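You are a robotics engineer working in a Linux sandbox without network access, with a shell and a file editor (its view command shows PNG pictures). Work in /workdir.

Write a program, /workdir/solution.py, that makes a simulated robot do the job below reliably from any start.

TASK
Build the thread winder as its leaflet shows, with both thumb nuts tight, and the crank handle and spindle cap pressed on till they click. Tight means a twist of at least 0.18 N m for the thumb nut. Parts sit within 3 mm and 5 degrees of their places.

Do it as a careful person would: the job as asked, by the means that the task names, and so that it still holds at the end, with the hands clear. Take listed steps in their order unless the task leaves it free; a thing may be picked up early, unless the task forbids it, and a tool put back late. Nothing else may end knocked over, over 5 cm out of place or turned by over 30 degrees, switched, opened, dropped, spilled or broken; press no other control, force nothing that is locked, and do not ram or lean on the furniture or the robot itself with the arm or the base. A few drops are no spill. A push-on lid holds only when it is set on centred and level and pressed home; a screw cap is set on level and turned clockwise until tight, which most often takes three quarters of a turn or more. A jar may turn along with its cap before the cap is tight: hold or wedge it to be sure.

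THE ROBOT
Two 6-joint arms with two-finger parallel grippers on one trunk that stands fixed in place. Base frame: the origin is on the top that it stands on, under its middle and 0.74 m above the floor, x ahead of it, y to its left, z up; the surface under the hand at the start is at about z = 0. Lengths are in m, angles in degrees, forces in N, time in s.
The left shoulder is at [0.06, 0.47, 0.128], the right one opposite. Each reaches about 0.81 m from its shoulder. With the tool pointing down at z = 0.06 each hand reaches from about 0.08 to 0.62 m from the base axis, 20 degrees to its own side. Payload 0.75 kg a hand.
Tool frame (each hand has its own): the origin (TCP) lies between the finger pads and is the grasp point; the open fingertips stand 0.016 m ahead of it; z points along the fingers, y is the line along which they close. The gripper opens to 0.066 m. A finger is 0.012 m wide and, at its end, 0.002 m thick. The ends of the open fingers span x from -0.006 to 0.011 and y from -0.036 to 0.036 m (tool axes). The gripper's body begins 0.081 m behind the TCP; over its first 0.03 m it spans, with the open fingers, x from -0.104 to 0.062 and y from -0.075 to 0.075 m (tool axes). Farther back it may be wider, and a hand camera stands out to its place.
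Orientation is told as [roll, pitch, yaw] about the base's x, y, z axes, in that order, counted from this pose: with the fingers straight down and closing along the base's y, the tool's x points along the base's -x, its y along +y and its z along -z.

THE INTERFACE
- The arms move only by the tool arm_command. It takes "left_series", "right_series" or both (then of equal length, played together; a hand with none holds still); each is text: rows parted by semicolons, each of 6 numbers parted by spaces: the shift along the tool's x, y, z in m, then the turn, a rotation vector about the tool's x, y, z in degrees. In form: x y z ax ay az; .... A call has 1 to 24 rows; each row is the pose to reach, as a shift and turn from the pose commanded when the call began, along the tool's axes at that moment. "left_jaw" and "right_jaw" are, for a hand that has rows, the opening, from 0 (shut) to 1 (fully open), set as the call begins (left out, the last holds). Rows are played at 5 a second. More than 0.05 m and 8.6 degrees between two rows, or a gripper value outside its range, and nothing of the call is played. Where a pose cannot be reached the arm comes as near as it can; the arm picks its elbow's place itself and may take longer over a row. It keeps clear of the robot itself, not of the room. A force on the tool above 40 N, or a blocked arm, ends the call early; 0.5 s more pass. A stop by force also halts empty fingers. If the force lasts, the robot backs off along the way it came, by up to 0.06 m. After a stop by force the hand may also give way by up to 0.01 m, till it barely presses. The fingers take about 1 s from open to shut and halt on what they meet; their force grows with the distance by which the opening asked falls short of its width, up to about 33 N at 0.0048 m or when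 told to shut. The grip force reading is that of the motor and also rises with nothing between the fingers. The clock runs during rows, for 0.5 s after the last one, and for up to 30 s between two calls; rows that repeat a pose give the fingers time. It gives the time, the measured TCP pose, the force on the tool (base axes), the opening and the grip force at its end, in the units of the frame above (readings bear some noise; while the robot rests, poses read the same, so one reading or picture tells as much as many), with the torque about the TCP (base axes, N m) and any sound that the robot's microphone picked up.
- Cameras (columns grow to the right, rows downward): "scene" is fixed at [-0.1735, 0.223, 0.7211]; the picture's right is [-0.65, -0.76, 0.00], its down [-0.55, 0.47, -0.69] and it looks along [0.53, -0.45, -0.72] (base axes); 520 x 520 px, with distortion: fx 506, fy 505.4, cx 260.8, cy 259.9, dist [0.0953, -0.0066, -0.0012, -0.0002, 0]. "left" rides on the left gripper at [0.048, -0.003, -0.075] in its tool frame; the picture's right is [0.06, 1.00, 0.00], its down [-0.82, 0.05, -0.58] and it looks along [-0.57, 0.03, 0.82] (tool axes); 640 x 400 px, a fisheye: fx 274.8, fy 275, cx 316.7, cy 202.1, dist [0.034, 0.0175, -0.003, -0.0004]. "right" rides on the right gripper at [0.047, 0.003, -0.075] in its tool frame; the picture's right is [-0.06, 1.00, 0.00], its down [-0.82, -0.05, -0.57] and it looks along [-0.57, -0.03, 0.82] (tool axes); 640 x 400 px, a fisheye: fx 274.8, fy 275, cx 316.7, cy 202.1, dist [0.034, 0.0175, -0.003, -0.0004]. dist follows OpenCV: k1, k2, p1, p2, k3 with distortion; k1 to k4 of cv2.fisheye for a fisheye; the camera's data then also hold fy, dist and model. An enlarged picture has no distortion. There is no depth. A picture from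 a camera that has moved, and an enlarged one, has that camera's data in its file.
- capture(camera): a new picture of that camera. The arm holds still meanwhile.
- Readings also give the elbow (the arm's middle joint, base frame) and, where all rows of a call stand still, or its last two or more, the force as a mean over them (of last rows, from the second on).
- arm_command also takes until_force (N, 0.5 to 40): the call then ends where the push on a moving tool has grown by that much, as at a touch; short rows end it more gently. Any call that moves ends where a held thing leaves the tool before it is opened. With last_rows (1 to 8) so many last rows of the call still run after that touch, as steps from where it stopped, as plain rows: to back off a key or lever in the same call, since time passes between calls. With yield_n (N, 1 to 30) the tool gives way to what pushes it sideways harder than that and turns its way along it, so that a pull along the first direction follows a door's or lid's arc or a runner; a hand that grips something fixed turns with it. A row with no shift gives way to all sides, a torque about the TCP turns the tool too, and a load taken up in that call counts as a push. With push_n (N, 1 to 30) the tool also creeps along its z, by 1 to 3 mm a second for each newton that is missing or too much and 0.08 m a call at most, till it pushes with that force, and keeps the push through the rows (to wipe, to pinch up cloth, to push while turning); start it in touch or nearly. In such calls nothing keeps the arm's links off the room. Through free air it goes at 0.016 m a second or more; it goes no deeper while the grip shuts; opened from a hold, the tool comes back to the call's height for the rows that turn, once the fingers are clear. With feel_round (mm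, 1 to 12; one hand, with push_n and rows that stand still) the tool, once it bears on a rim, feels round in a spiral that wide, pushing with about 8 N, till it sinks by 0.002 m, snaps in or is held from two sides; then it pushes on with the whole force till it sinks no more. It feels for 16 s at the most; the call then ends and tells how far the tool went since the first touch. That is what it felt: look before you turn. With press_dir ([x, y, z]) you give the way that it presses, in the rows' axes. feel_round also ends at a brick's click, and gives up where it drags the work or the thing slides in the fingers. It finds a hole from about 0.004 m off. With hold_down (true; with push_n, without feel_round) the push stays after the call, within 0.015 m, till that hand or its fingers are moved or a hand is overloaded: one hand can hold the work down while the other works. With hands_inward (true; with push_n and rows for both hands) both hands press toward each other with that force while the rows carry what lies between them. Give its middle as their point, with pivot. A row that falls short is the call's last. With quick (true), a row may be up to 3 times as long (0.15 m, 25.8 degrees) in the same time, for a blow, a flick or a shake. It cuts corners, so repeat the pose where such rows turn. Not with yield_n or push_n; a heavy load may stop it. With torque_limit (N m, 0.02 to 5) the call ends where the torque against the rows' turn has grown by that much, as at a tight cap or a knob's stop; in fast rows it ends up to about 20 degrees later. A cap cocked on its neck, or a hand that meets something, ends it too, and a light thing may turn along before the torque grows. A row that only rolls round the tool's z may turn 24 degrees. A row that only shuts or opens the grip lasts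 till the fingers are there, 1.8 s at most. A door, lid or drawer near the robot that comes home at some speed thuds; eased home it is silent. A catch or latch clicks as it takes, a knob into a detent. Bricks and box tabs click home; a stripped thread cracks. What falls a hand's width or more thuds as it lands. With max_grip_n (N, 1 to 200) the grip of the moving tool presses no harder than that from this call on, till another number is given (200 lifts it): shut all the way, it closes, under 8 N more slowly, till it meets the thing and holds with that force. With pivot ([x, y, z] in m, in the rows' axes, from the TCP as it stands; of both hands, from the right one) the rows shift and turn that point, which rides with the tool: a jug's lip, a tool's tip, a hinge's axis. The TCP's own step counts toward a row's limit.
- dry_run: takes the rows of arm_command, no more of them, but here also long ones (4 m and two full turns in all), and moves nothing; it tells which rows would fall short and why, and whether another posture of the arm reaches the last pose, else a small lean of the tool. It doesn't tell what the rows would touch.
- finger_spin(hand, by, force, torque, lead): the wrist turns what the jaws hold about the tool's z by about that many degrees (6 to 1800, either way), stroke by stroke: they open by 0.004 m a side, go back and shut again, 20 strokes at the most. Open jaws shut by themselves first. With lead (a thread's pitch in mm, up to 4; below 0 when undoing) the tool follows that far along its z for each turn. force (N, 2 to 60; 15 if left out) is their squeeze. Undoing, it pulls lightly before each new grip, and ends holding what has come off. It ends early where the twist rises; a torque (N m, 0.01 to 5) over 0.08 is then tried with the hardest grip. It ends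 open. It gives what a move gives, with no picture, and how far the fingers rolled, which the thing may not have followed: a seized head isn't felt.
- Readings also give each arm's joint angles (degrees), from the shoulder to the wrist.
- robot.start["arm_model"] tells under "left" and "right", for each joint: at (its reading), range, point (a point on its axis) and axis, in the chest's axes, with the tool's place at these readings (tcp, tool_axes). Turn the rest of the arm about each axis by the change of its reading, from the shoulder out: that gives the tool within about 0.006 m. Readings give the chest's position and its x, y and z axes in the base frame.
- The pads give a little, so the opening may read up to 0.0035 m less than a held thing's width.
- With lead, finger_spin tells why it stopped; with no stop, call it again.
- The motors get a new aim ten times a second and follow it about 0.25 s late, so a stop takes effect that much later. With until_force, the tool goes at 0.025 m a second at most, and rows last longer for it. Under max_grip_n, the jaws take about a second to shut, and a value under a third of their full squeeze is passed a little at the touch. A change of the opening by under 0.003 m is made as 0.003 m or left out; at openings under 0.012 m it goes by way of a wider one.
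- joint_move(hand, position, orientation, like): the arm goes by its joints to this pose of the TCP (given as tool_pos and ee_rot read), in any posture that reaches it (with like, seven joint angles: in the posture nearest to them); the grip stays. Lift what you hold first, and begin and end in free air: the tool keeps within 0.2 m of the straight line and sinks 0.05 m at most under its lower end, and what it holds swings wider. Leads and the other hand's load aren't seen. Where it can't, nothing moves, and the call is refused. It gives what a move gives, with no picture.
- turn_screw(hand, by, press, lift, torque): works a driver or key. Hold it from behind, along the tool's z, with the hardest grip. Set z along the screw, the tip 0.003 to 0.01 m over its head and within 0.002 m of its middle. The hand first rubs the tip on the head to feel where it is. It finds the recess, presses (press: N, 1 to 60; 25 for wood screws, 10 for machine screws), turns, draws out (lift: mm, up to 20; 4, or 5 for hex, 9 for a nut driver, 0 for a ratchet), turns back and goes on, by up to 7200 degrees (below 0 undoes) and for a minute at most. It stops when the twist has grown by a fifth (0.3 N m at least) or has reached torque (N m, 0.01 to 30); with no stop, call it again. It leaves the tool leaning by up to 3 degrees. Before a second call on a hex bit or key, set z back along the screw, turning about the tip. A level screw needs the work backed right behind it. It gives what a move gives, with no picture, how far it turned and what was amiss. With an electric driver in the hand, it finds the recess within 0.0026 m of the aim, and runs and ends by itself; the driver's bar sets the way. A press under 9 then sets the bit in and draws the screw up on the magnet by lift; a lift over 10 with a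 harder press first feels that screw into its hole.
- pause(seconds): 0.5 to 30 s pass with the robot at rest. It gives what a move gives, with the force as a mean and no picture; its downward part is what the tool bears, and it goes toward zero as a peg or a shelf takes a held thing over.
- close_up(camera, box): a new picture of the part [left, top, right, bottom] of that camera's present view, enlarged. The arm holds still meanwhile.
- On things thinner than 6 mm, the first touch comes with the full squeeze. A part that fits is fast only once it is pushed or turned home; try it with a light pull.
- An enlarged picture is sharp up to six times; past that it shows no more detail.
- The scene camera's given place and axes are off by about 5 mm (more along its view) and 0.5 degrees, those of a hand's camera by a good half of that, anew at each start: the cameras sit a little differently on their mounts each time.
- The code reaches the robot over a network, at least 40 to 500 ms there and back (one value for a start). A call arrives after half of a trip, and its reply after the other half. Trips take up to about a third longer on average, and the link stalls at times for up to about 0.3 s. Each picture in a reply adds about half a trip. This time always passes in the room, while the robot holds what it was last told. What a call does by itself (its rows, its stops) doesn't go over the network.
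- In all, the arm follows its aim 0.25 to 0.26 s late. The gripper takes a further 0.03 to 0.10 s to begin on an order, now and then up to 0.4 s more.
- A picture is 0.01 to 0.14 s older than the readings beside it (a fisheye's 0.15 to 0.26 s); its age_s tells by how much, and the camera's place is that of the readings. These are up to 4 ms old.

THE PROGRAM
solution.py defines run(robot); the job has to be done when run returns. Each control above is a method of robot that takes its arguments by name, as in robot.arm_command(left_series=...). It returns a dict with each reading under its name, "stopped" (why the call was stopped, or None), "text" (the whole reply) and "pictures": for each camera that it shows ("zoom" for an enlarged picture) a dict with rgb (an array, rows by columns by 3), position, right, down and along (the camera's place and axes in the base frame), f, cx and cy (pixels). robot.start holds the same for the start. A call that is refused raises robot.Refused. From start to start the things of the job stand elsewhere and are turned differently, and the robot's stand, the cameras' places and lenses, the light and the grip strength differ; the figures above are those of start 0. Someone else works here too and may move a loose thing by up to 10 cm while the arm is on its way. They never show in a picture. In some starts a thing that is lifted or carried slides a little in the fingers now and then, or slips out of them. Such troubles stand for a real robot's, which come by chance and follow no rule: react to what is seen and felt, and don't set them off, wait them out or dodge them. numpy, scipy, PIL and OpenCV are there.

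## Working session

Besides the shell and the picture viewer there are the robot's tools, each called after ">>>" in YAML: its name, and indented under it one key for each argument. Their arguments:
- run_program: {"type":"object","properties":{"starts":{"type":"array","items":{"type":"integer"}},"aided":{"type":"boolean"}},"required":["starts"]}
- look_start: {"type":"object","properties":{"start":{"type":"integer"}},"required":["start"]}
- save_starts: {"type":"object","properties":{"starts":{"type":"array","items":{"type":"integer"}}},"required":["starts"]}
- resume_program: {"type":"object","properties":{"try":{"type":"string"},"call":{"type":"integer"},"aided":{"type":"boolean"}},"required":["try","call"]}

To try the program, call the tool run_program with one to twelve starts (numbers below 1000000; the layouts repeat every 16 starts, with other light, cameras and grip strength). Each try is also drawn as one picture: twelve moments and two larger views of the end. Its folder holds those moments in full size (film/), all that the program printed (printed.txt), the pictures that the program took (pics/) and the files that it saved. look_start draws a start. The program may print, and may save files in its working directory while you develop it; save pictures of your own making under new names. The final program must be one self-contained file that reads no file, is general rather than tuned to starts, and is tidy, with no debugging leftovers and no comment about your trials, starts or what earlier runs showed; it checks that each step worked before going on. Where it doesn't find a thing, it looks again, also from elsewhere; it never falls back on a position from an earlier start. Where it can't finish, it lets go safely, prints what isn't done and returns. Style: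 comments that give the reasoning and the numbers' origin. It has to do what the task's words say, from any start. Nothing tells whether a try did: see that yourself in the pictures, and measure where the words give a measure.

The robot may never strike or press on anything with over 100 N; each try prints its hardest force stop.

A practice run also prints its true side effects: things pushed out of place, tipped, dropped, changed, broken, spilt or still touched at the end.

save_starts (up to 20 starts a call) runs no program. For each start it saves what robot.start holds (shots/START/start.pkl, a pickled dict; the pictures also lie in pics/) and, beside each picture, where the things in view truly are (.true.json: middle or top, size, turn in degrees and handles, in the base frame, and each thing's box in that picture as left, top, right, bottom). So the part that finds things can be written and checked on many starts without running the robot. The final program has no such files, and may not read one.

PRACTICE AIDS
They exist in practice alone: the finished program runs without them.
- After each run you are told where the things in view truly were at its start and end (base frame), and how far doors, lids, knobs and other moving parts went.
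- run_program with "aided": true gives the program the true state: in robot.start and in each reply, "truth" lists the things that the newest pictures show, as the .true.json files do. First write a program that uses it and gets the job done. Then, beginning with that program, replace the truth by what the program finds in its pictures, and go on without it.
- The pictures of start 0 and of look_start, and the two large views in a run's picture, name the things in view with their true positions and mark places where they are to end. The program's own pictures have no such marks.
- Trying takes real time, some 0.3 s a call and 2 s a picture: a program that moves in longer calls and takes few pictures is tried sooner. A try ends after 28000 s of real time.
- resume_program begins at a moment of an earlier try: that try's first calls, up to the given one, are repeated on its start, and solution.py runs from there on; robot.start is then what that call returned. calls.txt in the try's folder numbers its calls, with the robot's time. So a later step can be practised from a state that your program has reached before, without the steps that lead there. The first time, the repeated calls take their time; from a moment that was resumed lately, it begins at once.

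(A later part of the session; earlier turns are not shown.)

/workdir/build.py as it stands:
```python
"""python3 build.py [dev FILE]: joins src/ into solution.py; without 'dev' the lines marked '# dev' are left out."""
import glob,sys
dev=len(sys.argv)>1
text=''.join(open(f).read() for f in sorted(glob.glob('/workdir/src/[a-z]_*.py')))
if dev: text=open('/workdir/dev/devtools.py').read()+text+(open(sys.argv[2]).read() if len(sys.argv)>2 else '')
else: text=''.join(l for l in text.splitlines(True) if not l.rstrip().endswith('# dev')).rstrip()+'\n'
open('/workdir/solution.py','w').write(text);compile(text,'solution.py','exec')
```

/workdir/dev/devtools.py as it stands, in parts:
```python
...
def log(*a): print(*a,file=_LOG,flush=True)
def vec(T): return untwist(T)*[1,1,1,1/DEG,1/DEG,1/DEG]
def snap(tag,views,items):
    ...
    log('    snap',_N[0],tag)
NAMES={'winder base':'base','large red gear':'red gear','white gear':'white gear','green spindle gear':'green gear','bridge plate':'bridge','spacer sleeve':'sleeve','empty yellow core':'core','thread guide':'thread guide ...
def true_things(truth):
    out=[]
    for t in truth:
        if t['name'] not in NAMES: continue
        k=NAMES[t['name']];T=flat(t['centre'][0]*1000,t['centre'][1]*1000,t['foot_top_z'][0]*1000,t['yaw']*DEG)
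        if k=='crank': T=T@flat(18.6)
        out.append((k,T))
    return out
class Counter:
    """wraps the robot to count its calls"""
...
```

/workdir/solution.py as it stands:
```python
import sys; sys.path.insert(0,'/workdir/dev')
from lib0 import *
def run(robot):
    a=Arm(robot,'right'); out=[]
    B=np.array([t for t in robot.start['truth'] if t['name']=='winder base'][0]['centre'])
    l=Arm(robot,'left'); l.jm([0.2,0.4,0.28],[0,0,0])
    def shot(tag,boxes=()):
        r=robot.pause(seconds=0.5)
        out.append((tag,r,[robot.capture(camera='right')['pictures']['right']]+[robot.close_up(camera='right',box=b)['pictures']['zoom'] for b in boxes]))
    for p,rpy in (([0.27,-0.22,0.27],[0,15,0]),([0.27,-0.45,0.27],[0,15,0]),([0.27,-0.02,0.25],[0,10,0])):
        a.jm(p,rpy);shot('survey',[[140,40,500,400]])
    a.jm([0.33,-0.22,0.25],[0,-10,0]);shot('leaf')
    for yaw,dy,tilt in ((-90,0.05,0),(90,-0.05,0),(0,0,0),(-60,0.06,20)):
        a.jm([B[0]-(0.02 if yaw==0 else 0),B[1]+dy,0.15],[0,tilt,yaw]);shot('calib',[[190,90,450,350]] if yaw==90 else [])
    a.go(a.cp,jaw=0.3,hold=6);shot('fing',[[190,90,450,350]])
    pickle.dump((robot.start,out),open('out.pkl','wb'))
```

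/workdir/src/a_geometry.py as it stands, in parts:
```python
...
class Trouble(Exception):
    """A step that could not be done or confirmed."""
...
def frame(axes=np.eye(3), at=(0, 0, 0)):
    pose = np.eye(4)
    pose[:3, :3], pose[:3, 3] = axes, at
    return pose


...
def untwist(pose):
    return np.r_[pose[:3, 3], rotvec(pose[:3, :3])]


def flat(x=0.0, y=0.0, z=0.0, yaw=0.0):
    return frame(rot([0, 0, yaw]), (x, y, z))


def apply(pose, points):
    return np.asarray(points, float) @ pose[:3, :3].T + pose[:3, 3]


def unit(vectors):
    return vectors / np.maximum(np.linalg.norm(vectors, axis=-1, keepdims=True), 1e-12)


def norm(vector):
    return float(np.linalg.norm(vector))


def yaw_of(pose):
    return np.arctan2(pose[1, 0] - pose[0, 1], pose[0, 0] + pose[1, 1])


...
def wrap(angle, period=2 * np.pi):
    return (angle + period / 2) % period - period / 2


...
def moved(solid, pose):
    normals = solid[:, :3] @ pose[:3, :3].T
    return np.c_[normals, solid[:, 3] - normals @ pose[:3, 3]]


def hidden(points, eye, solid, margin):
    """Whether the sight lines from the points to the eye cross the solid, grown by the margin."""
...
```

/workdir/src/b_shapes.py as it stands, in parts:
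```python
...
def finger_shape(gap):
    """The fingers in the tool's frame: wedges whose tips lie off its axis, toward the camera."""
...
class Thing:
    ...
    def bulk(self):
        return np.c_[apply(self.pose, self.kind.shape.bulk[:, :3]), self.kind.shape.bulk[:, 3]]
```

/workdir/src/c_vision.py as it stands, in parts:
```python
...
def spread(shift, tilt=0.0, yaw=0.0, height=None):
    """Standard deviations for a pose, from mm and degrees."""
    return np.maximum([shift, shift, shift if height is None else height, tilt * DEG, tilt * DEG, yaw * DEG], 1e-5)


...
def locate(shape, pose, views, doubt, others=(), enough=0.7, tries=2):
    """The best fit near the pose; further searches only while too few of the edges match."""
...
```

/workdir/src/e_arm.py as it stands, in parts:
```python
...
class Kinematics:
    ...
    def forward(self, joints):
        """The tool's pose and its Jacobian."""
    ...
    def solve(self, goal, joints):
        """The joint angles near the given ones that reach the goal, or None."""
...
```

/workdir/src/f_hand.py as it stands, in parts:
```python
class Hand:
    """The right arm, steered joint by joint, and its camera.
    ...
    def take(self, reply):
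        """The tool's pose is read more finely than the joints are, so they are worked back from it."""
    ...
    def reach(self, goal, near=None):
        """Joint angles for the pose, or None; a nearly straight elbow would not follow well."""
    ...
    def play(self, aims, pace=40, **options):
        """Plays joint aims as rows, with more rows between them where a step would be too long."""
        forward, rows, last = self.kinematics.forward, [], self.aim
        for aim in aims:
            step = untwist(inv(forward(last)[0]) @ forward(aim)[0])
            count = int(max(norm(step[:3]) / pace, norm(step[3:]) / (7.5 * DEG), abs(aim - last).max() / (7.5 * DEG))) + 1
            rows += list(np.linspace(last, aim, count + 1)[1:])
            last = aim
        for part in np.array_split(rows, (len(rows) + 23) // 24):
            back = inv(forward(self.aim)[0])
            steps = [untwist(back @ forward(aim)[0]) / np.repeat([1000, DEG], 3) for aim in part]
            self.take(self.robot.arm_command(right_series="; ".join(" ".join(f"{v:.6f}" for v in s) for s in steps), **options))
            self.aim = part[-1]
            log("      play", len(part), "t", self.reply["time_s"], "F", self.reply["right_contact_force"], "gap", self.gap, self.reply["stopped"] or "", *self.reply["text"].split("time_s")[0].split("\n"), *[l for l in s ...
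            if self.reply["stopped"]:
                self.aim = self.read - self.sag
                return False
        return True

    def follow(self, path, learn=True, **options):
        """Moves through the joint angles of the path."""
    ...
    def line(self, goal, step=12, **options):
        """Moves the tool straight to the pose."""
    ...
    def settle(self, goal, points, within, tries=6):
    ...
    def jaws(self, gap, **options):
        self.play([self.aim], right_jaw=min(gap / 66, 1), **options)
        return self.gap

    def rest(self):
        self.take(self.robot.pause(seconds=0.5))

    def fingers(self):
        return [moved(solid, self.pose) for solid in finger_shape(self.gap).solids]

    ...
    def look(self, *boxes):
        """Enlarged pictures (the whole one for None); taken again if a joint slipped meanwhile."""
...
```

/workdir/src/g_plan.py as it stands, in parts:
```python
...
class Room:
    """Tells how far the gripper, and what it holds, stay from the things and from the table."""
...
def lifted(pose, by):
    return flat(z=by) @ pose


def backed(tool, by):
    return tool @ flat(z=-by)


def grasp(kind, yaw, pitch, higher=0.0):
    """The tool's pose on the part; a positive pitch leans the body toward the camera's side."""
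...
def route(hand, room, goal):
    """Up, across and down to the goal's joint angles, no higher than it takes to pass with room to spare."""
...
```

```bash
cd /workdir; cat > src/h_build.py <<'E'
# ---------------------------------------------------------------- the job

class Place:
    """Where a part goes: on which host, where its underside ends and first meets the pin, and at what turn."""

    def __init__(self, name, host, xy, seat, entry, yaw=None):
        self.kind, self.host, self.xy, self.seat, self.entry = KINDS[name], host, xy, seat, entry
        self.yaw = None if yaw is None else yaw * DEG


def on_pin(name, seat, yaw=None, pin=None):
    x, y, _, tip = PINS[pin or name]
    return Place(name, "base", (x, y), seat, tip, yaw)


# The leaflet's steps. The gears' turns put a tooth of the white gear into a gap on either side.
PLACES = [on_pin("red gear", 17.8, 7.5), on_pin("green gear", 17.8, 15), on_pin("white gear", 17.8, 0),
          on_pin("sleeve", 16, pin="stud A"), on_pin("sleeve", 16, pin="stud B"),
          Place("bridge", "base", (-39.55, 0.35), 33.1, 116.8, 0),
          on_pin("thumb nut", 40.9, pin="stud A"), on_pin("thumb nut", 40.9, pin="stud B"),
          Place("core", "green gear", (0, 0), 26, 99), Place("crank", "red gear", (0, 0), 41, 52, 0),
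          Place("cap", "green gear", (0, 0), 88, 99),
          on_pin("tension disc", 16), on_pin("tension disc", 25), on_pin("thread guide", 16, 0), on_pin("spool", 16)]

WHOLE = [140, 10, 500, 370]  # the part of the picture that the fingers and the lens's rim leave free


class Builder:
    def __init__(self, robot):
        self.robot, self.hand = robot, Hand(robot)
        self.things, self.held, self.grip = [], None, None

    def named(self, name):
        return [thing for thing in self.things if thing.kind.name == name]

    @property
    def base(self):
        return self.named("base")[0]

    def others(self, thing):
        return [other for other in self.things if other is not thing and other is not self.held]

    def screens(self, thing, views):
        """The solids that may stand between the camera and the thing."""
        eye, solids = views[0].pose[:3, 3], self.hand.fingers()
        points = thing.bulk()[::3, :3]
        for other in self.things:
            if other is not thing:
                solids += [solid for solid in other.solids() if hidden(points, eye, solid, 6).any()]
        return solids

    def fit(self, thing, views, doubt, enough=0.7, tries=2):
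        screens = self.screens(thing, views)
        fit = locate(thing.kind.shape, thing.pose, views, doubt, screens, enough, tries)
        log("    fit", thing.kind.name, "share %.2f n %d" % (fit.share, fit.count), "moved", vec(inv(thing.pose) @ fit.pose), "sd", np.sqrt(np.diag(np.linalg.inv(fit.information / 8 + np.diag(doubt ** -2)))) / np.repeat([1, DEG], 3))  # dev
        snap(thing.kind.name, views, [(thing.kind.shape, fit.pose, screens)])  # dev
        return fit

    def shift_base(self, pose):
        change = pose @ inv(self.base.pose)
        for thing in self.things:
            if thing.fitted:
                thing.pose = change @ thing.pose

    def travel(self, goal, gap=None):
        """Takes the tool to the pose, over whatever is in the way."""
        hand = self.hand
        joints = hand.reach(goal)
        if joints is None:
            raise Trouble("a pose is out of reach")
        load = [moved(solid, self.grip) for solid in self.held.kind.shape.solids] if self.held else []
        way = route(hand, Room(self.others(None), max(hand.gap, gap or 0), load), joints)
        # The arm trails its aim; a corner that is given twice is not cut.
        hand.follow([way[0], way[0], way[1], way[1], way[2]], **({"right_jaw": gap / 66} if gap else {}))

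    # ---- taking a part

    def ease(self, room, tool, away, floor):
        """The room that the gripper has on its straight way in, up to the 14 mm that are plenty."""
        joints = self.hand.reach(tool)
        if joints is None or self.hand.reach(away, joints) is None:
            return -99
        spare = min(14, *[room.at(pose, floor) for pose in np.linspace(tool, away, 4)])
        return spare - 0.3 * abs(joints[5]) - 0.1 * max(0, abs(joints[5]) / DEG - 150) - 0.1 * max(0, 35 - joints[2] / DEG)

    def seat(self, place, yaw):
        """The part's pose in its place; the yaw counts from the base's x."""
        host = self.named(place.host)[0].pose
        return host @ flat(*place.xy, place.seat, yaw - yaw_of(inv(self.base.pose) @ host))

    def choose(self, thing, place):
        """The grasp, and the part's turn in its place, that leave the most room at both ends."""
        kind, others = thing.kind, self.others(thing)
        taking, leaving = Room(others, self.opening(kind)), Room(others, kind.width + 8)
        turns = np.arange(0, 2 * np.pi, kind.across or 15 * DEG)
        ends = turns if place.yaw is None else place.yaw + np.arange(0, 2 * np.pi, kind.period)
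        best = (-50, None, None)
        for pitch in (0, 8, -8, 15, -15, 22, -22, 30, 38, 45):
            cost, known = 0.25 * abs(pitch), {}
            if best[0] > 13 - cost:
                break
            for turn in turns:
                tool = grasp(kind, turn, pitch * DEG)
                source = thing.pose @ tool
                first = self.ease(taking, source, backed(source, self.hover(kind)), thing.pose[2, 3] + kind.tips - 1)
                for end in ends if first - cost > best[0] - 1 else ():
                    key = round(wrap(turn + end) / (5 * DEG))
                    if key not in known:
                        seat = self.seat(place, end)
                        known[key] = self.ease(leaving, seat @ tool, lifted(seat @ tool, place.entry - place.seat + 12), seat[2, 3] + kind.tips - 1)
                    score = min(first, known[key]) + 0.05 * (first + known[key] - 28) - cost
                    if score > best[0]:
                        best = (score, tool, end)
                        note = (pitch, turn / DEG, end / DEG, first, known[key])  # dev
        if best[1] is None:
            raise Trouble(f"the {kind.name} is out of reach")
        log("  choose", kind.name, "score %.1f" % best[0], "pitch,turn,end,src,dst", np.array(note), "at", thing.pose[:3, 3])  # dev
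        return best[1:]

    @staticmethod
    def opening(kind):
        return min(kind.width + 18, 66)

    @staticmethod
    def hover(kind):
        return max(45, kind.height - kind.tips + 15)

    def pick(self, thing, place):
        hand, kind = self.hand, thing.kind
        tool, end = self.choose(thing, place)
        self.travel(backed(thing.pose @ tool, self.hover(kind)), self.opening(kind))
        views = hand.look(hand.box(thing.bulk()[:, :3], 70))
        fit = self.fit(thing, views, spread(4, 0.5, 3 if kind.period else 0, 2))
        if fit.share < 0.5:
            raise Trouble(f"the {kind.name} is not where it was")
        thing.pose = fit.pose
        goal = thing.pose @ tool
        hand.line(backed(goal, self.hover(kind)))
        hand.settle(goal, [(0, 0, 10)], 0.9)
        hand.jaws(0)
        log("  gripped", hand.gap, hand.reply["right_grasp_force"])  # dev
        if abs(hand.gap - kind.width + 1.5) > 3:
            raise Trouble(f"the fingers missed the {kind.name}")
        self.held, self.grip = thing, inv(hand.pose) @ thing.pose
        self.grip[1, 3] = 0 if kind.name != "crank" else self.grip[1, 3]
        away = hand.reach(lifted(hand.pose, 20), hand.joints)
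        hand.line(backed(hand.pose, 25) if away is None else lifted(hand.pose, 20))
        return end

    # ---- setting it in its place

    def sight(self, place, end):
        """Measures the part in the fingers and its place, from a little beside that."""
        hand, thing = self.hand, self.held
        above = lifted(self.seat(place, end), place.entry - place.seat + 14) @ inv(self.grip)
        toward = unit(above[:3, 0] * (1, 1, 0))
        aside = 0 if thing.kind.name == "bridge" else min(thing.kind.patch[3] + 6, 30)
        self.travel(frame(at=-aside * toward) @ above)
        thing.pose = hand.pose @ self.grip
        views = hand.look(None, hand.box(np.r_[thing.bulk()[:, :3], [apply(self.seat(place, end), (0, 0, place.entry - place.seat))]]))
        thing.pose = hand.pose @ self.grip
        fit = self.fit(thing, views[1:], spread(1, 1.5, 3 if thing.kind.period else 0, 0.8))
        thing.pose, self.grip = fit.pose, inv(hand.pose) @ fit.pose
        log("    grip", vec(frame(DOWN) @ self.grip))  # dev
        fit = self.fit(self.base, views, spread(2, 0.3, 0.7, 1.5))
        self.shift_base(fit.pose)
        if place.host != "base":
            host = self.named(place.host)[0]
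            host.pose = self.fit(host, views, spread(0.3, 0.7, 2, 0.2)).pose

    def insert(self, place, end):
        hand, kind = self.hand, self.held.kind
        seat = self.seat(place, end)
        points = apply(self.grip, [(-100, 0, 0), (100, 0, 0)] if kind.name == "bridge" else [(0, 0, 0)])

        def goal(height):
            return seat @ flat(z=height) @ inv(self.grip)

        def where():
            return inv(seat) @ hand.pose @ self.grip

        height = place.entry - place.seat + 3
        hand.line(goal(height + 9))
        hand.settle(goal(height), points, 0.4)
        while height > -1:
            height = max(height - 4, -1)
            hand.line(goal(height), learn=False)
            log("    down %.1f" % height, vec(where()))  # dev
            if where()[2, 3] - height > 5:
                raise Trouble(f"the {kind.name} does not go on")

    def release(self):
        hand, thing = self.hand, self.held
        thing.pose, thing.fitted, self.held = hand.pose @ self.grip, True, None
        hand.jaws(min(thing.kind.width + 10, 66))
        hand.line(lifted(hand.pose, self.hover(thing.kind)))

    def verify(self, thing, place, end):
        views = self.hand.look(None, self.hand.box(thing.bulk()[:, :3], 70))
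        self.shift_base(self.fit(self.base, views, spread(2, 0.3, 0.7, 1.5)).pose)
        thing.pose = self.seat(place, end)
        thing.pose = self.fit(thing, views[1:], spread(0.5, 1, 3 if thing.kind.period else 0, 2)).pose

    def mount(self, place):
        thing = min((t for t in self.named(place.kind.name) if not t.fitted), key=lambda t: t.pose[0, 3])
        end = self.pick(thing, place)
        self.sight(place, end)
        self.insert(place, end)
        self.release()
        self.verify(thing, place, end)

    # ---- getting ready

    def swing(self, x, y, z, pitch=0, yaw=0):
        hand = self.hand
        hand.take(self.robot.joint_move(hand="right", position=[x / 1000, y / 1000, z / 1000], orientation=[0, pitch, yaw]))
        hand.aim = hand.kinematics.solve(frame(rot([0, 0, yaw * DEG]) @ rot([0, pitch * DEG, 0]) @ DOWN, (x, y, z)), hand.read)

    def calibrate(self):
        hand, calibration, base = self.hand, self.hand.calibration, self.base
        x, y = base.pose[:2, 3]
        for count, pose in enumerate(((x + 20, y, 270, 15), (x - 20, y, 150), (x, y + 50, 150, 0, -90), (x, y - 50, 150, 0, 90),
                                      (x, y + 60, 150, 20, -60), (x + 20, y - 200, 270, 15))):
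            self.swing(*pose)
            if count == 0:
                view = hand.look([190, 90, 450, 350])[0]
                view.pose = calibration.mount
                fit = locate(finger_shape(hand.gap), np.eye(4), [view], spread(2.5, 1, 1))
                calibration.mount = calibration.finger_mount = inv(fit.pose) @ calibration.mount
                calibration.bases.append(base.pose)
            views = hand.look(None)
            fit = locate(base.kind.shape, base.pose, views, spread(6, 2, 2) if count else spread(20, 3, 4), hand.fingers(), tries=4)
            log("  calib", count, "share %.2f" % fit.share, vec(inv(base.pose) @ fit.pose))  # dev
            calibration.add(hand.read, views[0].pose, fit)
            base.pose = calibration.bases[-1]
        log("  offsets", calibration.offsets / DEG, "mount", vec(inv(calibration.finger_mount) @ calibration.mount))  # dev
E
cat > dev/r1.py <<'E'

def save(b,robot,k):
    b.robot=b.hand.robot=None;reply=b.hand.reply;b.hand.reply=None
    st=dict(things=[(t.kind.name,t.pose,t.fitted) for t in b.things],hand={k:v for k,v in b.hand.__dict__.items() if k in('sag','slack','aim')},cal={k:v for k,v in b.hand.calibration.__dict__.items() if k!='kinematics'},start=b.start0,n=robot.n,k=k)
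    pickle.dump(st,open('state%d.pkl'%k,'wb'));b.robot=b.hand.robot=robot;b.hand.reply=reply
    log('=== step',k,'call',robot.n,'t',reply['time_s'],'cpu %.0f'%time.process_time())
def fresh(robot):
    robot=Counter(robot);b=Builder(robot);b.start0=robot.start
    robot.joint_move(hand='left',position=[0.2,0.4,0.28],orientation=[0,0,0])
    truth=true_things(robot.start['truth']);b.things=[Thing(KINDS[n],T) for n,T in truth]+[Thing(KINDS['leaflet'],flat(500,-210))];b.base.fitted=True
    b.calibrate();G=b.base.pose@inv(truth[0][1]);log('base vs truth',vec(inv(truth[0][1])@b.base.pose))
    for t in b.things[1:]: t.pose=G@t.pose
    return robot,b,0
def resumed(robot,path):
    st=pickle.load(open(path,'rb'));now=robot.start;robot=Counter(robot,st['n']);robot.start=st['start'];b=Builder(robot);b.start0=st['start']
    b.hand.take(now);b.hand.__dict__.update(st['hand']);b.hand.calibration.__dict__.update(st['cal'])
    for n,T,f in st['things']: t=Thing(KINDS[n],T);t.fitted=f;b.things.append(t)
    return robot,b,st['k']
def run(robot):
    import traceback
    robot,b,k0=resumed(robot,RESUME) if RESUME else fresh(robot)
    try:
        for k in range(k0,LAST):
            save(b,robot,k)
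            b.mount(PLACES[k])
        save(b,robot,LAST)
    except Exception: log(traceback.format_exc());print('failed',traceback.format_exc()[-200:])
RESUME=None;LAST=1
E
python3 build.py dev dev/r1.py
```

```text
(no output)
```

>>> run_program:
  starts: [0]
  aided: true

```text
start 0: the program ran to its end; ended at 27 s after 26 calls; force stops 0; side effects: none; picture: runs/015_start0/film.png
truly, at the start (base frame, m): winder base middle [0.246, -0.223, 0.033], turned -101.0 degrees; large red gear middle [0.157, 0.03, 0.026], turned -95.0 degrees; white gear middle [0.327, 0.009, 0.006], turned -65.0 degrees; green spindle gear middle [0.442, 0.055, 0.05], turned -77.0 degrees; bridge plate middle [0.389, -0.218, 0.014], turned -87.0 degrees; spacer sleeve middle [0.363, -0.074, 0.009], turned -73.0 degrees; spacer sleeve middle [0.388, 0.004, 0.009], turned -67.0 degrees; empty yellow core middle [0.266, -0.422, 0.031], turned -99.0 degrees; thread guide middle [0.365, -0.382, 0.036], turned -119.0 degrees; tension disc middle [0.454, -0.262, 0.005], turned -91.0 degrees; tension disc middle [0.375, -0.466, 0.005], turned -123.0 degrees; teal thread spool middle [0.453, -0.486, 0.046], turned -101.0 degrees; thumb nut middle [0.411, -0.051, 0.007], turned 81.0 degrees; thumb nut middle [0.452, -0.197, 0.007], turned 90.0 degrees; crank handle middle [0.218, -0.508, 0.019], turned -63.0 degrees; spindle cap middle [0.197, -0.446, 0.008], turned 109.0 degrees
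truly, at the end (base frame, m): winder base middle [0.246, -0.223, 0.033], turned -101.0 degrees; large red gear middle [0.157, 0.03, 0.026], turned -95.0 degrees; white gear middle [0.327, 0.009, 0.006], turned -65.0 degrees; green spindle gear middle [0.442, 0.055, 0.05], turned -77.0 degrees; bridge plate middle [0.389, -0.218, 0.014], turned -87.0 degrees; spacer sleeve middle [0.363, -0.074, 0.009], turned -73.0 degrees; spacer sleeve middle [0.388, 0.004, 0.009], turned -67.0 degrees; empty yellow core middle [0.266, -0.422, 0.031], turned -99.0 degrees; thread guide middle [0.365, -0.382, 0.036], turned -119.0 degrees; tension disc middle [0.454, -0.262, 0.005], turned -91.0 degrees; tension disc middle [0.375, -0.466, 0.005], turned -123.0 degrees; teal thread spool middle [0.453, -0.486, 0.046], turned -101.0 degrees; thumb nut middle [0.411, -0.051, 0.007], turned 81.0 degrees; thumb nut middle [0.452, -0.197, 0.007], turned 90.0 degrees; crank handle middle [0.218, -0.508, 0.019], turned -63.0 degrees; spindle cap middle [0.197, -0.446, 0.008], turned 109.0 degrees
failed    return self._answer()
           ~~~~~~~~~~~~^^
Refused: row 13 steps farther than a row can; nothing moved
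```

```bash
cd /workdir; cut -c1-220 runs/015_start0/log.txt
```

```text
    look again 0.6296094238387837
  calib 0 share 0.72 [ -8.21 -20.35   2.5   -2.49   0.86  -2.48]
  calib 1 share 0.70 [ 3.63  2.13 -2.17 -0.21  0.89 -0.57]
    look again 1.6200010389557395
  calib 2 share 0.72 [-3.13  0.8   0.14 -0.44  0.19 -0.17]
  calib 3 share 0.74 [ 0.79  1.07  3.51 -0.33  0.66  0.33]
  calib 4 share 0.73 [-3.47 -0.71  0.83 -0.14  0.21 -0.71]
  calib 5 share 0.76 [-0.6   2.59  2.44  0.81  0.27 -0.12]
  offsets [ 0.    0.95 -1.07 -3.94  0.12 -1.27] mount [ 0.21  1.08  0.32 -0.18  0.21  0.05]
base vs truth [ 2.22  9.46 -0.07  0.02  0.   -1.65]
=== step 0 call 25 t 26.6 cpu 2
  choose red gear score 14.0 pitch,turn,end,src,dst [  0.   180.   337.5   13.97  13.99] at [173.19  28.48  -0.1 ]
    route rise 0 spare 6.3 wanted 18.0
Traceback (most recent call last):
  File "solution.py", line 1234, in run
    b.mount(PLACES[k])
    ~~~~~~~^^^^^^^^^^^
  File "solution.py", line 1179, in mount
    end = self.pick(thing, place)
  File "solution.py", line 1104, in pick
    self.travel(backed(thing.pose @ tool, self.hover(kind)), self.opening(kind))
    ~~~~~~~~~~~^^^^^^^^^^^^^^^^^^^^^^^^^^^^^^^^^^^^^^^^^^^^^^^^^^^^^^^^^^^^^^^^^
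  File "solution.py", line 1047, in travel
    hand.follow([way[0], way[0], way[1], way[1], way[2]], **({"right_jaw": gap / 66} if gap else {}))
    ~~~~~~~~~~~^^^^^^^^^^^^^^^^^^^^^^^^^^^^^^^^^^^^^^^^^^^^^^^^^^^^^^^^^^^^^^^^^^^^^^^^^^^^^^^^^^^^^^
  File "solution.py", line 826, in follow
    done = self.play(aims + [aims[-1], middle], **options)
  File "solution.py", line 810, in play
    self.take(self.robot.arm_command(right_series="; ".join(" ".join(f"{v:.6f}" for v in s) for s in steps), **options))
              ~~~~~~~~~~~~~~~~~~~~~~^^^^^^^^^^^^^^^^^^^^^^^^^^^^^^^^^^^^^^^^^^^^^^^^^^^^^^^^^^^^^^^^^^^^^^^^^^^^^^^^^^^
  File "solution.py", line 36, in call
    r=f(**k);s.n+=1;return r
Refused: row 13 steps farther than a row can; nothing moved
```

```bash
cd /workdir; python3 - <<'E'
import re
p='src/f_hand.py';s=open(p).read()
old=s[s.index("        forward, rows, last = self.kinematics.forward, [], self.aim"):s.index("        for part in np.array_split")]
new='''        forward, rows, last = self.kinematics.forward, [], self.aim
        for aim in aims:
            speeds = np.array([forward(joints)[1] @ (aim - last) for joints in np.linspace(last, aim, 5)])
            count = int(np.linalg.norm(speeds.reshape(-1, 2, 3) / [[pace], [7.4 * DEG]], axis=2).max()) + 1
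            rows += list(np.linspace(last, aim, count + 1)[1:])
            last = aim
'''
s=s.replace(old,new);open(p,'w').write(s)
p='src/h_build.py';s=open(p).read()
s=s.replace("""@ DOWN, (x, y, z)), hand.read)
""","""@ DOWN, (x, y, z)), hand.read)
        hand.rest()
""");open(p,'w').write(s)
E
sed -i 's/RESUME=None;LAST=1/RESUME=None;LAST=3/' dev/r1.py; python3 build.py dev dev/r1.py
```

```text
(no output)
```

>>> run_program:
  starts: [0]
  aided: true

```text
start 0: the program ran to its end; ended at 59 s after 45 calls; force stops 0; side effects: none; picture: runs/016_start0/film.png
truly, at the start (base frame, m): winder base middle [0.246, -0.223, 0.033], turned -101.0 degrees; large red gear middle [0.157, 0.03, 0.026], turned -95.0 degrees; white gear middle [0.327, 0.009, 0.006], turned -65.0 degrees; green spindle gear middle [0.442, 0.055, 0.05], turned -77.0 degrees; bridge plate middle [0.389, -0.218, 0.014], turned -87.0 degrees; spacer sleeve middle [0.363, -0.074, 0.009], turned -73.0 degrees; spacer sleeve middle [0.388, 0.004, 0.009], turned -67.0 degrees; empty yellow core middle [0.266, -0.422, 0.031], turned -99.0 degrees; thread guide middle [0.365, -0.382, 0.036], turned -119.0 degrees; tension disc middle [0.454, -0.262, 0.005], turned -91.0 degrees; tension disc middle [0.375, -0.466, 0.005], turned -123.0 degrees; teal thread spool middle [0.453, -0.486, 0.046], turned -101.0 degrees; thumb nut middle [0.411, -0.051, 0.007], turned 81.0 degrees; thumb nut middle [0.452, -0.197, 0.007], turned 90.0 degrees; crank handle middle [0.218, -0.508, 0.019], turned -63.0 degrees; spindle cap middle [0.197, -0.446, 0.008], turned 109.0 degrees
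truly, at the end (base frame, m): winder base middle [0.246, -0.223, 0.033], turned -101.0 degrees; large red gear middle [0.157, 0.03, 0.026], turned -95.0 degrees; white gear middle [0.327, 0.009, 0.006], turned -65.0 degrees; green spindle gear middle [0.442, 0.055, 0.05], turned -77.0 degrees; bridge plate middle [0.389, -0.218, 0.014], turned -87.0 degrees; spacer sleeve middle [0.363, -0.074, 0.009], turned -73.0 degrees; spacer sleeve middle [0.388, 0.004, 0.009], turned -67.0 degrees; empty yellow core middle [0.266, -0.422, 0.031], turned -99.0 degrees; thread guide middle [0.365, -0.382, 0.036], turned -119.0 degrees; tension disc middle [0.375, -0.466, 0.005], turned -123.0 degrees; teal thread spool middle [0.453, -0.486, 0.046], turned -101.0 degrees; thumb nut middle [0.411, -0.051, 0.007], turned 81.0 degrees; crank handle middle [0.218, -0.508, 0.019], turned -63.0 degrees; spindle cap middle [0.197, -0.446, 0.008], turned 109.0 degrees; post cap middle [0.22, 0.137, 0.008], turned -90.0 degrees; post cap middle [0.286, 0.137, 0.008], turned -90.0 degrees
failed  1179, in mount
    end = self.pick(thing, place)
  File "solution.py", line 1116, in pick
    raise Trouble(f"the fingers missed the {kind.name}")
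<run_path>.Trouble: the fingers missed the red gear
```

```bash
cd /workdir; cut -c1-200 runs/016_start0/log.txt | tail -n +8
```

```text
base vs truth [ 3.08  8.76 -0.07  0.02 -0.   -1.53]
=== step 0 call 27 t 30.5 cpu 2
  choose red gear score 14.0 pitch,turn,end,src,dst [  0.   180.   337.5   13.97  13.99] at [171.79  27.59  -0.12]
    route rise 0 spare 6.7 wanted 18.0
      play 13 t 34.1 F [-7.5, -11.3, -8.3] gap 36.900000000000006  
      play 13 t 35.7 F [-2.6, -15.0, -8.4] gap 36.900000000000006  
    look again 0.7563538861495438
    fit red gear share 0.83 n 460 moved [ 0.91 -1.18 -1.87  0.16  0.48  1.02] sd [0.19 0.13 0.95 0.23 0.24 0.14]
    snap 1 red gear
      play 22 t 39.2 F [-2.1, -7.3, -3.0] gap 36.900000000000006  
      play 13 t 40.0 F [-1.5, -6.4, -2.4] gap 36.900000000000006  
      play 13 t 42.4 F [3.1, 16.6, 3.3] gap 36.900000000000006  
      play 15 t 43.7 F [-2.4, -8.0, -2.4] gap 36.900000000000006  
      play 13 t 44.5 F [-1.2, -5.1, -1.3] gap 36.900000000000006  
      play 13 t 46.7 F [4.5, 17.4, 3.4] gap 36.900000000000006  
      play 15 t 48.1 F [-2.0, -7.0, -2.8] gap 36.900000000000006  
      play 13 t 49.0 F [-0.4, -2.2, 0.5] gap 36.900000000000006  
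      play 12 t 52.0 F [0.2, -0.8, -5.0] gap 36.900000000000006  
      play 10 t 54.6 F [-0.1, 0.5, -4.9] gap 36.900000000000006  
      play 10 t 57.2 F [0.0, -1.2, -4.8] gap 36.900000000000006  
    settle [42.51 75.43 43.14 71.38 30.35 30.84 31.04] sag [0.  0.7 0.5 0.  0.  0. ] slack [0.3  0.5  0.4  0.17 0.15 0.2 ]
      play 1 t 58.6 F [0.7, 3.7, -1.6] gap 0.0  
  gripped 0.0 25.8
Traceback (most recent call last):
  File "solution.py", line 1235, in run
    b.mount(PLACES[k])
    ~~~~~~~^^^^^^^^^^^
  File "solution.py", line 1179, in mount
    end = self.pick(thing, place)
  File "solution.py", line 1116, in pick
    raise Trouble(f"the fingers missed the {kind.name}")
<run_path>.Trouble: the fingers missed the red gear
```

View /workdir/runs/016_start0/film.png

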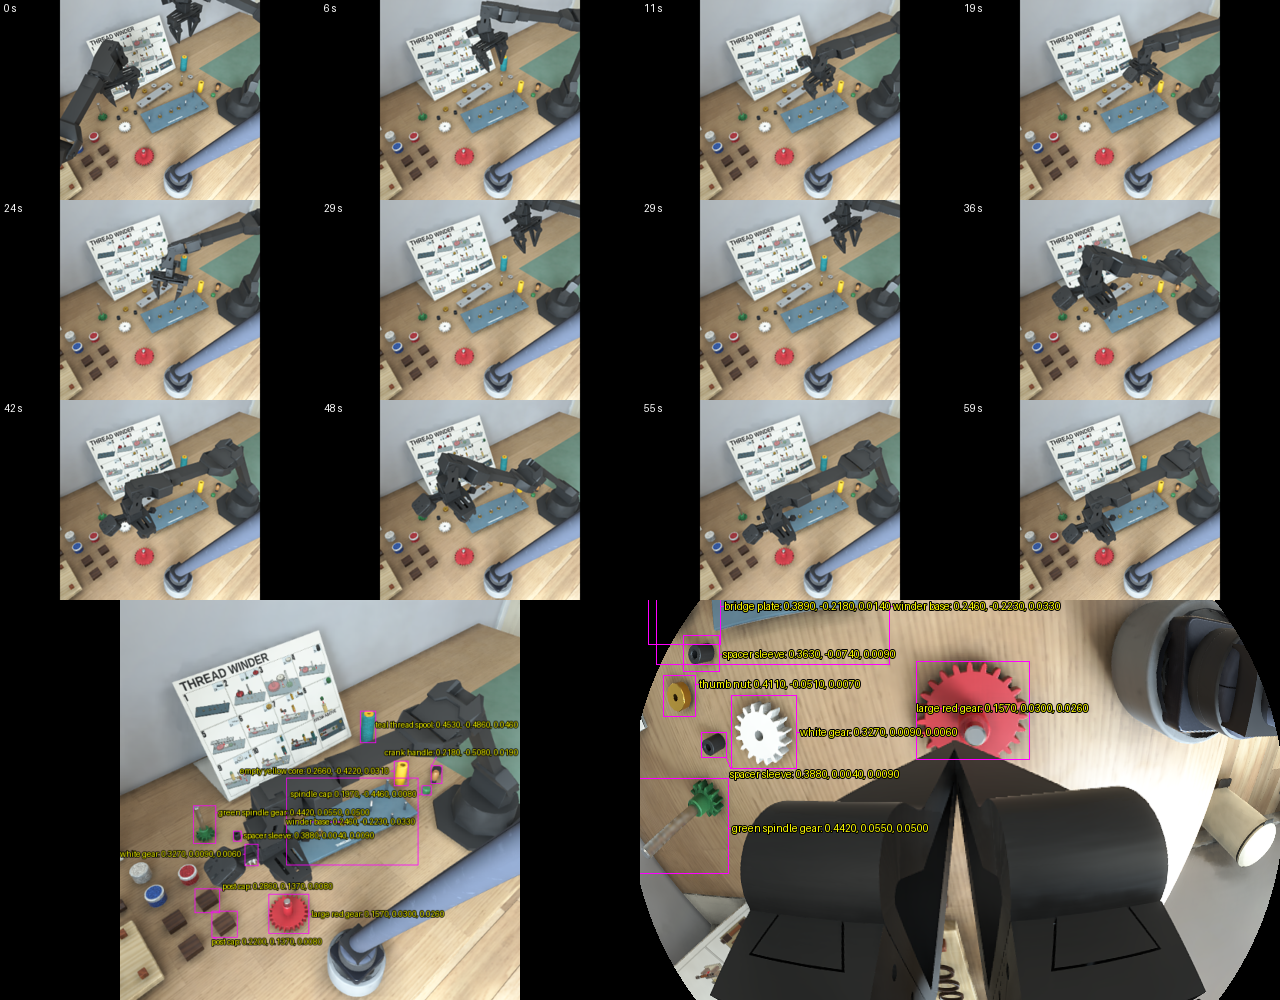

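```bash
cd /workdir; tail -22 runs/016_start0/calls.txt; python3 - <<'E'
p='src/f_hand.py';s=open(p).read()
i=s.index('            log("      play"');j=s.index('\n',i)
s=s[:i]+'''            log("      play", len(part), "t", self.reply["time_s"], "F", self.reply["right_contact_force"], "gap %.1f" % self.gap, "off", (self.read - self.aim - self.sag) / DEG, self.reply["stopped"] or "", *extra(self.reply))  # dev'''+s[j:]
open(p,'w').write(s)
E
cat >> dev/devtools.py <<'E'
def extra(reply): return [l for l in reply['text'].split('\n') if not l.startswith(('time_s','left_','right_','chest'))]
E
sed -i "s#^RESUME=.*#RESUME='/workdir/runs/016_start0/state0.pkl';LAST=3#" dev/r1.py; python3 build.py dev dev/r1.py
```

```text
24 28.2 s joint_move
25 29.2 s pause
26 29.3 s capture
27 30.5 s pause
28 34.1 s arm_command
29 35.7 s arm_command
30 35.8 s close_up
31 36.9 s pause
32 37.0 s close_up
33 38.2 s pause
34 39.2 s arm_command
35 40.0 s arm_command
36 42.4 s arm_command
37 43.7 s arm_command
38 44.5 s arm_command
39 46.7 s arm_command
40 48.1 s arm_command
41 49.0 s arm_command
42 52.0 s arm_command
43 54.6 s arm_command
44 57.2 s arm_command
45 58.6 s arm_command
```

>>> resume_program:
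  try: "016_start0"
  call: 27

```text
start 0: the program ran to its end; ended at 49 s after 16 calls; force stops 0; side effects: none; picture: runs/017_start0/film.png
truly, at the start (base frame, m): winder base middle [0.246, -0.223, 0.033], turned -101.0 degrees; large red gear middle [0.157, 0.03, 0.026], turned -95.0 degrees; white gear middle [0.327, 0.009, 0.006], turned -65.0 degrees; green spindle gear middle [0.442, 0.055, 0.05], turned -77.0 degrees; bridge plate middle [0.389, -0.218, 0.014], turned -87.0 degrees; spacer sleeve middle [0.363, -0.074, 0.009], turned -73.0 degrees; spacer sleeve middle [0.388, 0.004, 0.009], turned -67.0 degrees; empty yellow core middle [0.266, -0.422, 0.031], turned -99.0 degrees; thread guide middle [0.365, -0.382, 0.036], turned -119.0 degrees; tension disc middle [0.454, -0.262, 0.005], turned -91.0 degrees; tension disc middle [0.375, -0.466, 0.005], turned -123.0 degrees; teal thread spool middle [0.453, -0.486, 0.046], turned -101.0 degrees; thumb nut middle [0.411, -0.051, 0.007], turned 81.0 degrees; thumb nut middle [0.452, -0.197, 0.007], turned 90.0 degrees; crank handle middle [0.218, -0.508, 0.019], turned -63.0 degrees; spindle cap middle [0.197, -0.446, 0.008], turned 109.0 degrees
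truly, at the end (base frame, m): winder base middle [0.246, -0.223, 0.033], turned -101.0 degrees; large red gear middle [0.157, 0.03, 0.026], turned -95.0 degrees; white gear middle [0.327, 0.009, 0.006], turned -65.0 degrees; green spindle gear middle [0.442, 0.055, 0.05], turned -77.0 degrees; bridge plate middle [0.389, -0.218, 0.014], turned -87.0 degrees; spacer sleeve middle [0.363, -0.074, 0.009], turned -73.0 degrees; spacer sleeve middle [0.388, 0.004, 0.009], turned -67.0 degrees; empty yellow core middle [0.266, -0.422, 0.031], turned -99.0 degrees; thread guide middle [0.365, -0.382, 0.036], turned -119.0 degrees; tension disc middle [0.454, -0.262, 0.005], turned -91.0 degrees; tension disc middle [0.375, -0.466, 0.005], turned -123.0 degrees; teal thread spool middle [0.453, -0.486, 0.046], turned -101.0 degrees; thumb nut middle [0.411, -0.051, 0.007], turned 81.0 degrees; thumb nut middle [0.452, -0.197, 0.007], turned 90.0 degrees; crank handle middle [0.218, -0.508, 0.019], turned -63.0 degrees; spindle cap middle [0.197, -0.446, 0.008], turned 109.0 degrees
failed  1180, in mount
    end = self.pick(thing, place)
  File "solution.py", line 1117, in pick
    raise Trouble(f"the fingers missed the {kind.name}")
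<run_path>.Trouble: the fingers missed the red gear
```

```bash
cd /workdir; d=$(ls -d runs/* | tail -1); echo $d; cut -c1-330 $d/log.txt | head -30
```

```text
runs/017_start0
=== step 0 call 27 t 30.5 cpu 1
  choose red gear score 14.0 pitch,turn,end,src,dst [  0.   180.   337.5   13.97  13.99] at [171.79  27.59  -0.12]
    route rise 0 spare 6.7 wanted 18.0
      play 13 t 34.0 F [-7.6, -11.3, -9.1] gap 36.9 off [-0.12 -0.5   0.8  -0.01 -0.1   0.28]  right joints allow a turn about the tool's z of: [170.0, -170.0]
      play 13 t 35.6 F [1.1, 4.9, 4.1] gap 36.9 off [ -0.62   3.9  -42.1    0.16  38.36   0.03]  right hand out of reach, approached as far as the arm can: row 5 (row 5: the arm would meet the robot's body; short by 0.009 m and 1.0 degrees) right joints allow a turn about the tool's z of: [180.0, -170.0]
    fit red gear share 0.86 n 462 moved [-4.04 -4.05 -2.52  0.26  0.92  1.52] sd [0.2  0.13 0.93 0.23 0.24 0.15]
    snap 1 red gear
      play 22 t 37.9 F [-2.2, -8.9, -3.4] gap 36.9 off [ -1.21   8.51 -52.49   0.52  45.3    0.95]  right hand out of reach, approached as far as the arm can: row 1 (row 1: joint 5 at its end (1 is at the shoulder); short by 0.03 m and 0.0 degrees) right joints allow a turn about the tool's z of: [180.0, -170.0]
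      play 13 t 38.7 F [2.0, 5.5, 3.2] gap 36.9 off [ -0.86  10.81 -40.46   0.35  29.94   0.62]  right hand out of reach, approached as far as the arm can: row 1 (row 1: joint 5 at its end (1 is at the shoulder); short by 0.036 m and 0.0 degrees) right joints allow a turn about the tool's z of: [180.0, -170.0]
      play 13 t 39.9 F [5.1, 19.7, 7.3] gap 36.9 off [ -1.24  -1.09 -35.67   0.03  39.5    0.2 ]  right hand out of reach, approached as far as the arm can: row 3 (row 3: the arm would meet the robot's body; short by 0.01 m and 0.0 degrees) right joints allow a turn about the tool's z of: [180.0, 0.0]
      play 23 t 40.8 F [-1.7, -5.6, -1.2] gap 36.9 off [ -1.21   7.87 -58.19   0.28  52.83   0.94]  right hand out of reach, approached as far as the arm can: row 1 (row 1: the arm is stretched; short by 0.017 m and 0.0 degrees) right joints allow a turn about the tool's z of: [180.0, -170.0]
      play 13 t 41.6 F [0.3, -3.1, -0.5] gap 36.9 off [ -0.82  13.34 -42.86   0.23  30.62   0.67]  right hand out of reach, approached as far as the arm can: row 1 (row 1: the arm is stretched; short by 0.035 m and 0.0 degrees) right joints allow a turn about the tool's z of: [180.0, -170.0]
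      play 13 t 42.6 F [5.7, 19.8, 7.3] gap 36.9 off [ -1.21   1.73 -40.4    0.02  42.09   0.58]  right hand out of reach, approached as far as the arm can: row 2 (row 2: the arm would meet the robot's body; short by 0.011 m and 0.0 degrees) right joints allow a turn about the tool's z of: [180.0, -10.0]
      play 23 t 43.5 F [-1.1, -7.1, -1.7] gap 36.9 off [ -1.2    7.96 -56.86   0.31  51.61   0.8 ]  right hand out of reach, approached as far as the arm can: row 1 (row 1: joint 5 at its end (1 is at the shoulder); short by 0.023 m and 0.0 degrees) right joints allow a turn about the tool's z of: [180.0, -170.0]
      play 13 t 44.4 F [-1.3, -6.1, -1.7] gap 36.9 off [ -0.83  12.62 -41.64   0.23  30.48   0.62]  right hand out of reach, approached as far as the arm can: row 1 (row 1: joint 5 at its end (1 is at the shoulder); short by 0.033 m and 0.0 degrees) right joints allow a turn about the tool's z of: [180.0, -170.0]
      play 12 t 45.6 F [5.9, 21.3, 6.4] gap 36.9 off [ -1.24   1.14 -35.39   0.06  38.38   0.45]  right hand out of reach, approached as far as the arm can: row 3 (row 3: the arm would meet the robot's body; short by 0.01 m and 0.0 degrees) right joints allow a turn about the tool's z of: [180.0, -170.0]
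      play 21 t 46.6 F [-2.3, -9.8, -2.5] gap 36.9 off [ -1.21   8.36 -54.66   0.56  50.15   0.83]  right hand out of reach, approached as far as the arm can: row 1 (row 1: the arm is stretched; short by 0.013 m and 0.0 degrees) right joints allow a turn about the tool's z of: [180.0, -170.0]
      play 23 t 47.5 F [-1.1, -6.8, -2.3] gap 36.9 off [ -1.2    9.22 -56.46   0.61  51.     0.82]  right hand out of reach, approached as far as the arm can: row 1 (row 1: the arm is stretched; short by 0.038 m and 1.0 degrees) right joints allow a turn about the tool's z of: [180.0, -170.0]
    settle [66.9  75.28 65.57 72.49 58.91 67.56 67.64] sag [0.  0.7 0.5 0.  0.  0. ] slack [0.3  0.5  0.4  0.17 0.15 0.2 ]
      play 1 t 49.0 F [-0.8, -6.5, -1.5] gap 0.0 off [ -1.21   9.08 -56.43   0.6   51.2    0.82]  right joints allow a turn about the tool's z of: [180.0, -170.0]
  gripped 0.0 25.8
Traceback (most recent call last):
  File "solution.py", line 1236, in run
    b.mount(PLACES[k])
    ~~~~~~~^^^^^^^^^^^
  File "solution.py", line 1180, in mount
    end = self.pick(thing, place)
  File "solution.py", line 1117, in pick
    raise Trouble(f"the fingers missed the {kind.name}")
<run_path>.Trouble: the fingers missed the red gear
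```

```bash
cd /workdir; cat > dev/r2.py <<'E'

def run(robot):
    robot.joint_move(hand='left',position=[0.2,0.4,0.28],orientation=[0,0,0])
    b=Builder(robot);h=b.hand
    def probe(T):
        P=h.kinematics.forward(h.aim)[0]
        s=untwist(inv(P)@T)/np.repeat([1000,DEG],3)
        r=robot.dry_run(right_series=' '.join('%.5f'%v for v in s))
        return r
    first=True
    for yaw in (0,85,170,-90,40,-45):
        b.swing(260,-100,120,0,yaw)
        for z in (45,100,180):
            line=''
            for x,y in ((170,30),(150,0),(130,0),(110,0),(90,0),(110,-70),(80,-70),(110,40)):
                r=probe(frame(rot([0,0,yaw*DEG])@DOWN,(x,y,z)));t=r['text']
                if first: log(r.keys(),t);first=False
                line+=' %d,%d:%s'%(x,y,'ok' if 'short by' not in t else t[t.index('(row'):][7:30]+t[t.index('short by')+8:][:6])
            log(yaw,z,line)
    log(t)
    for yaw in (0,90,180,-90):
        b.swing(260,-400,120,0,yaw*0.9)
        for z in (20,70,150):
            line=''
            for x,y in ((220,-470),(200,-470),(180,-470),(160,-470),(170,-540),(150,-380)):
                r=probe(frame(rot([0,0,yaw*0.9*DEG])@DOWN,(x,y,z)));t=r['text']
                line+=' %d,%d:%s'%(x,y,'ok' if 'short by' not in t else t[t.index('(row'):][7:30]+t[t.index('short by')+8:][:6])
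            log(yaw,z,line)
E
python3 build.py dev dev/r2.py; python3 - <<'E'
import json,numpy as np
P={}
for s in range(16):
    for t in json.load(open(f'/workdir/shots/{s}/pics/000_scene.true.json'))['things']: P.setdefault(t['name'],[]).append((round(t['centre'][0]*1000),round(t['centre'][1]*1000)))
for k in ('large red gear','crank handle','spindle cap'): print(k,P[k])
E
```

```text
large red gear [(157, 30), (237, 24), (239, 11), (212, -1), (213, -10), (231, 21), (151, 32), (196, 23), (139, 12), (217, 26), (107, -67), (162, -10), (241, -7), (166, 26), (141, 27), (243, 33)]
crank handle [(218, -508), (115, -337), (197, -502), (339, -505), (229, -479), (186, -486), (191, -436), (226, -440), (211, -460), (234, -471), (201, -462), (207, -478), (210, -443), (203, -469), (183, -458), (204, -497)]
spindle cap [(197, -446), (262, -494), (263, -466), (314, -430), (365, -413), (299, -507), (264, -438), (296, -492), (388, -402), (281, -500), (259, -496), (196, -541), (320, -458), (377, -415), (278, -532), (330, -489)]
```

>>> run_program:
  starts: [0]
  aided: true

```text
start 0: the program ran to its end; ended at 55 s after 237 calls; force stops 0; side effects: none; picture: runs/018_start0/film.png
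truly, at the start (base frame, m): winder base middle [0.246, -0.223, 0.033], turned -101.0 degrees; large red gear middle [0.157, 0.03, 0.026], turned -95.0 degrees; white gear middle [0.327, 0.009, 0.006], turned -65.0 degrees; green spindle gear middle [0.442, 0.055, 0.05], turned -77.0 degrees; bridge plate middle [0.389, -0.218, 0.014], turned -87.0 degrees; spacer sleeve middle [0.363, -0.074, 0.009], turned -73.0 degrees; spacer sleeve middle [0.388, 0.004, 0.009], turned -67.0 degrees; empty yellow core middle [0.266, -0.422, 0.031], turned -99.0 degrees; thread guide middle [0.365, -0.382, 0.036], turned -119.0 degrees; tension disc middle [0.454, -0.262, 0.005], turned -91.0 degrees; tension disc middle [0.375, -0.466, 0.005], turned -123.0 degrees; teal thread spool middle [0.453, -0.486, 0.046], turned -101.0 degrees; thumb nut middle [0.411, -0.051, 0.007], turned 81.0 degrees; thumb nut middle [0.452, -0.197, 0.007], turned 90.0 degrees; crank handle middle [0.218, -0.508, 0.019], turned -63.0 degrees; spindle cap middle [0.197, -0.446, 0.008], turned 109.0 degrees
truly, at the end (base frame, m): winder base middle [0.246, -0.223, 0.033], turned -101.0 degrees; large red gear middle [0.157, 0.03, 0.026], turned -95.0 degrees; white gear middle [0.327, 0.009, 0.006], turned -65.0 degrees; green spindle gear middle [0.442, 0.055, 0.05], turned -77.0 degrees; bridge plate middle [0.389, -0.218, 0.014], turned -87.0 degrees; spacer sleeve middle [0.363, -0.074, 0.009], turned -73.0 degrees; spacer sleeve middle [0.388, 0.004, 0.009], turned -67.0 degrees; empty yellow core middle [0.266, -0.422, 0.031], turned -99.0 degrees; thread guide middle [0.365, -0.382, 0.036], turned -119.0 degrees; tension disc middle [0.454, -0.262, 0.005], turned -91.0 degrees;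 tension disc middle [0.375, -0.466, 0.005], turned -123.0 degrees; teal thread spool middle [0.453, -0.486, 0.046], turned -101.0 degrees; thumb nut middle [0.411, -0.051, 0.007], turned 81.0 degrees; thumb nut middle [0.452, -0.197, 0.007], turned 90.0 degrees; crank handle middle [0.218, -0.508, 0.019], turned -63.0 degrees; spindle cap middle [0.197, -0.446, 0.008], turned 109.0 degrees
```

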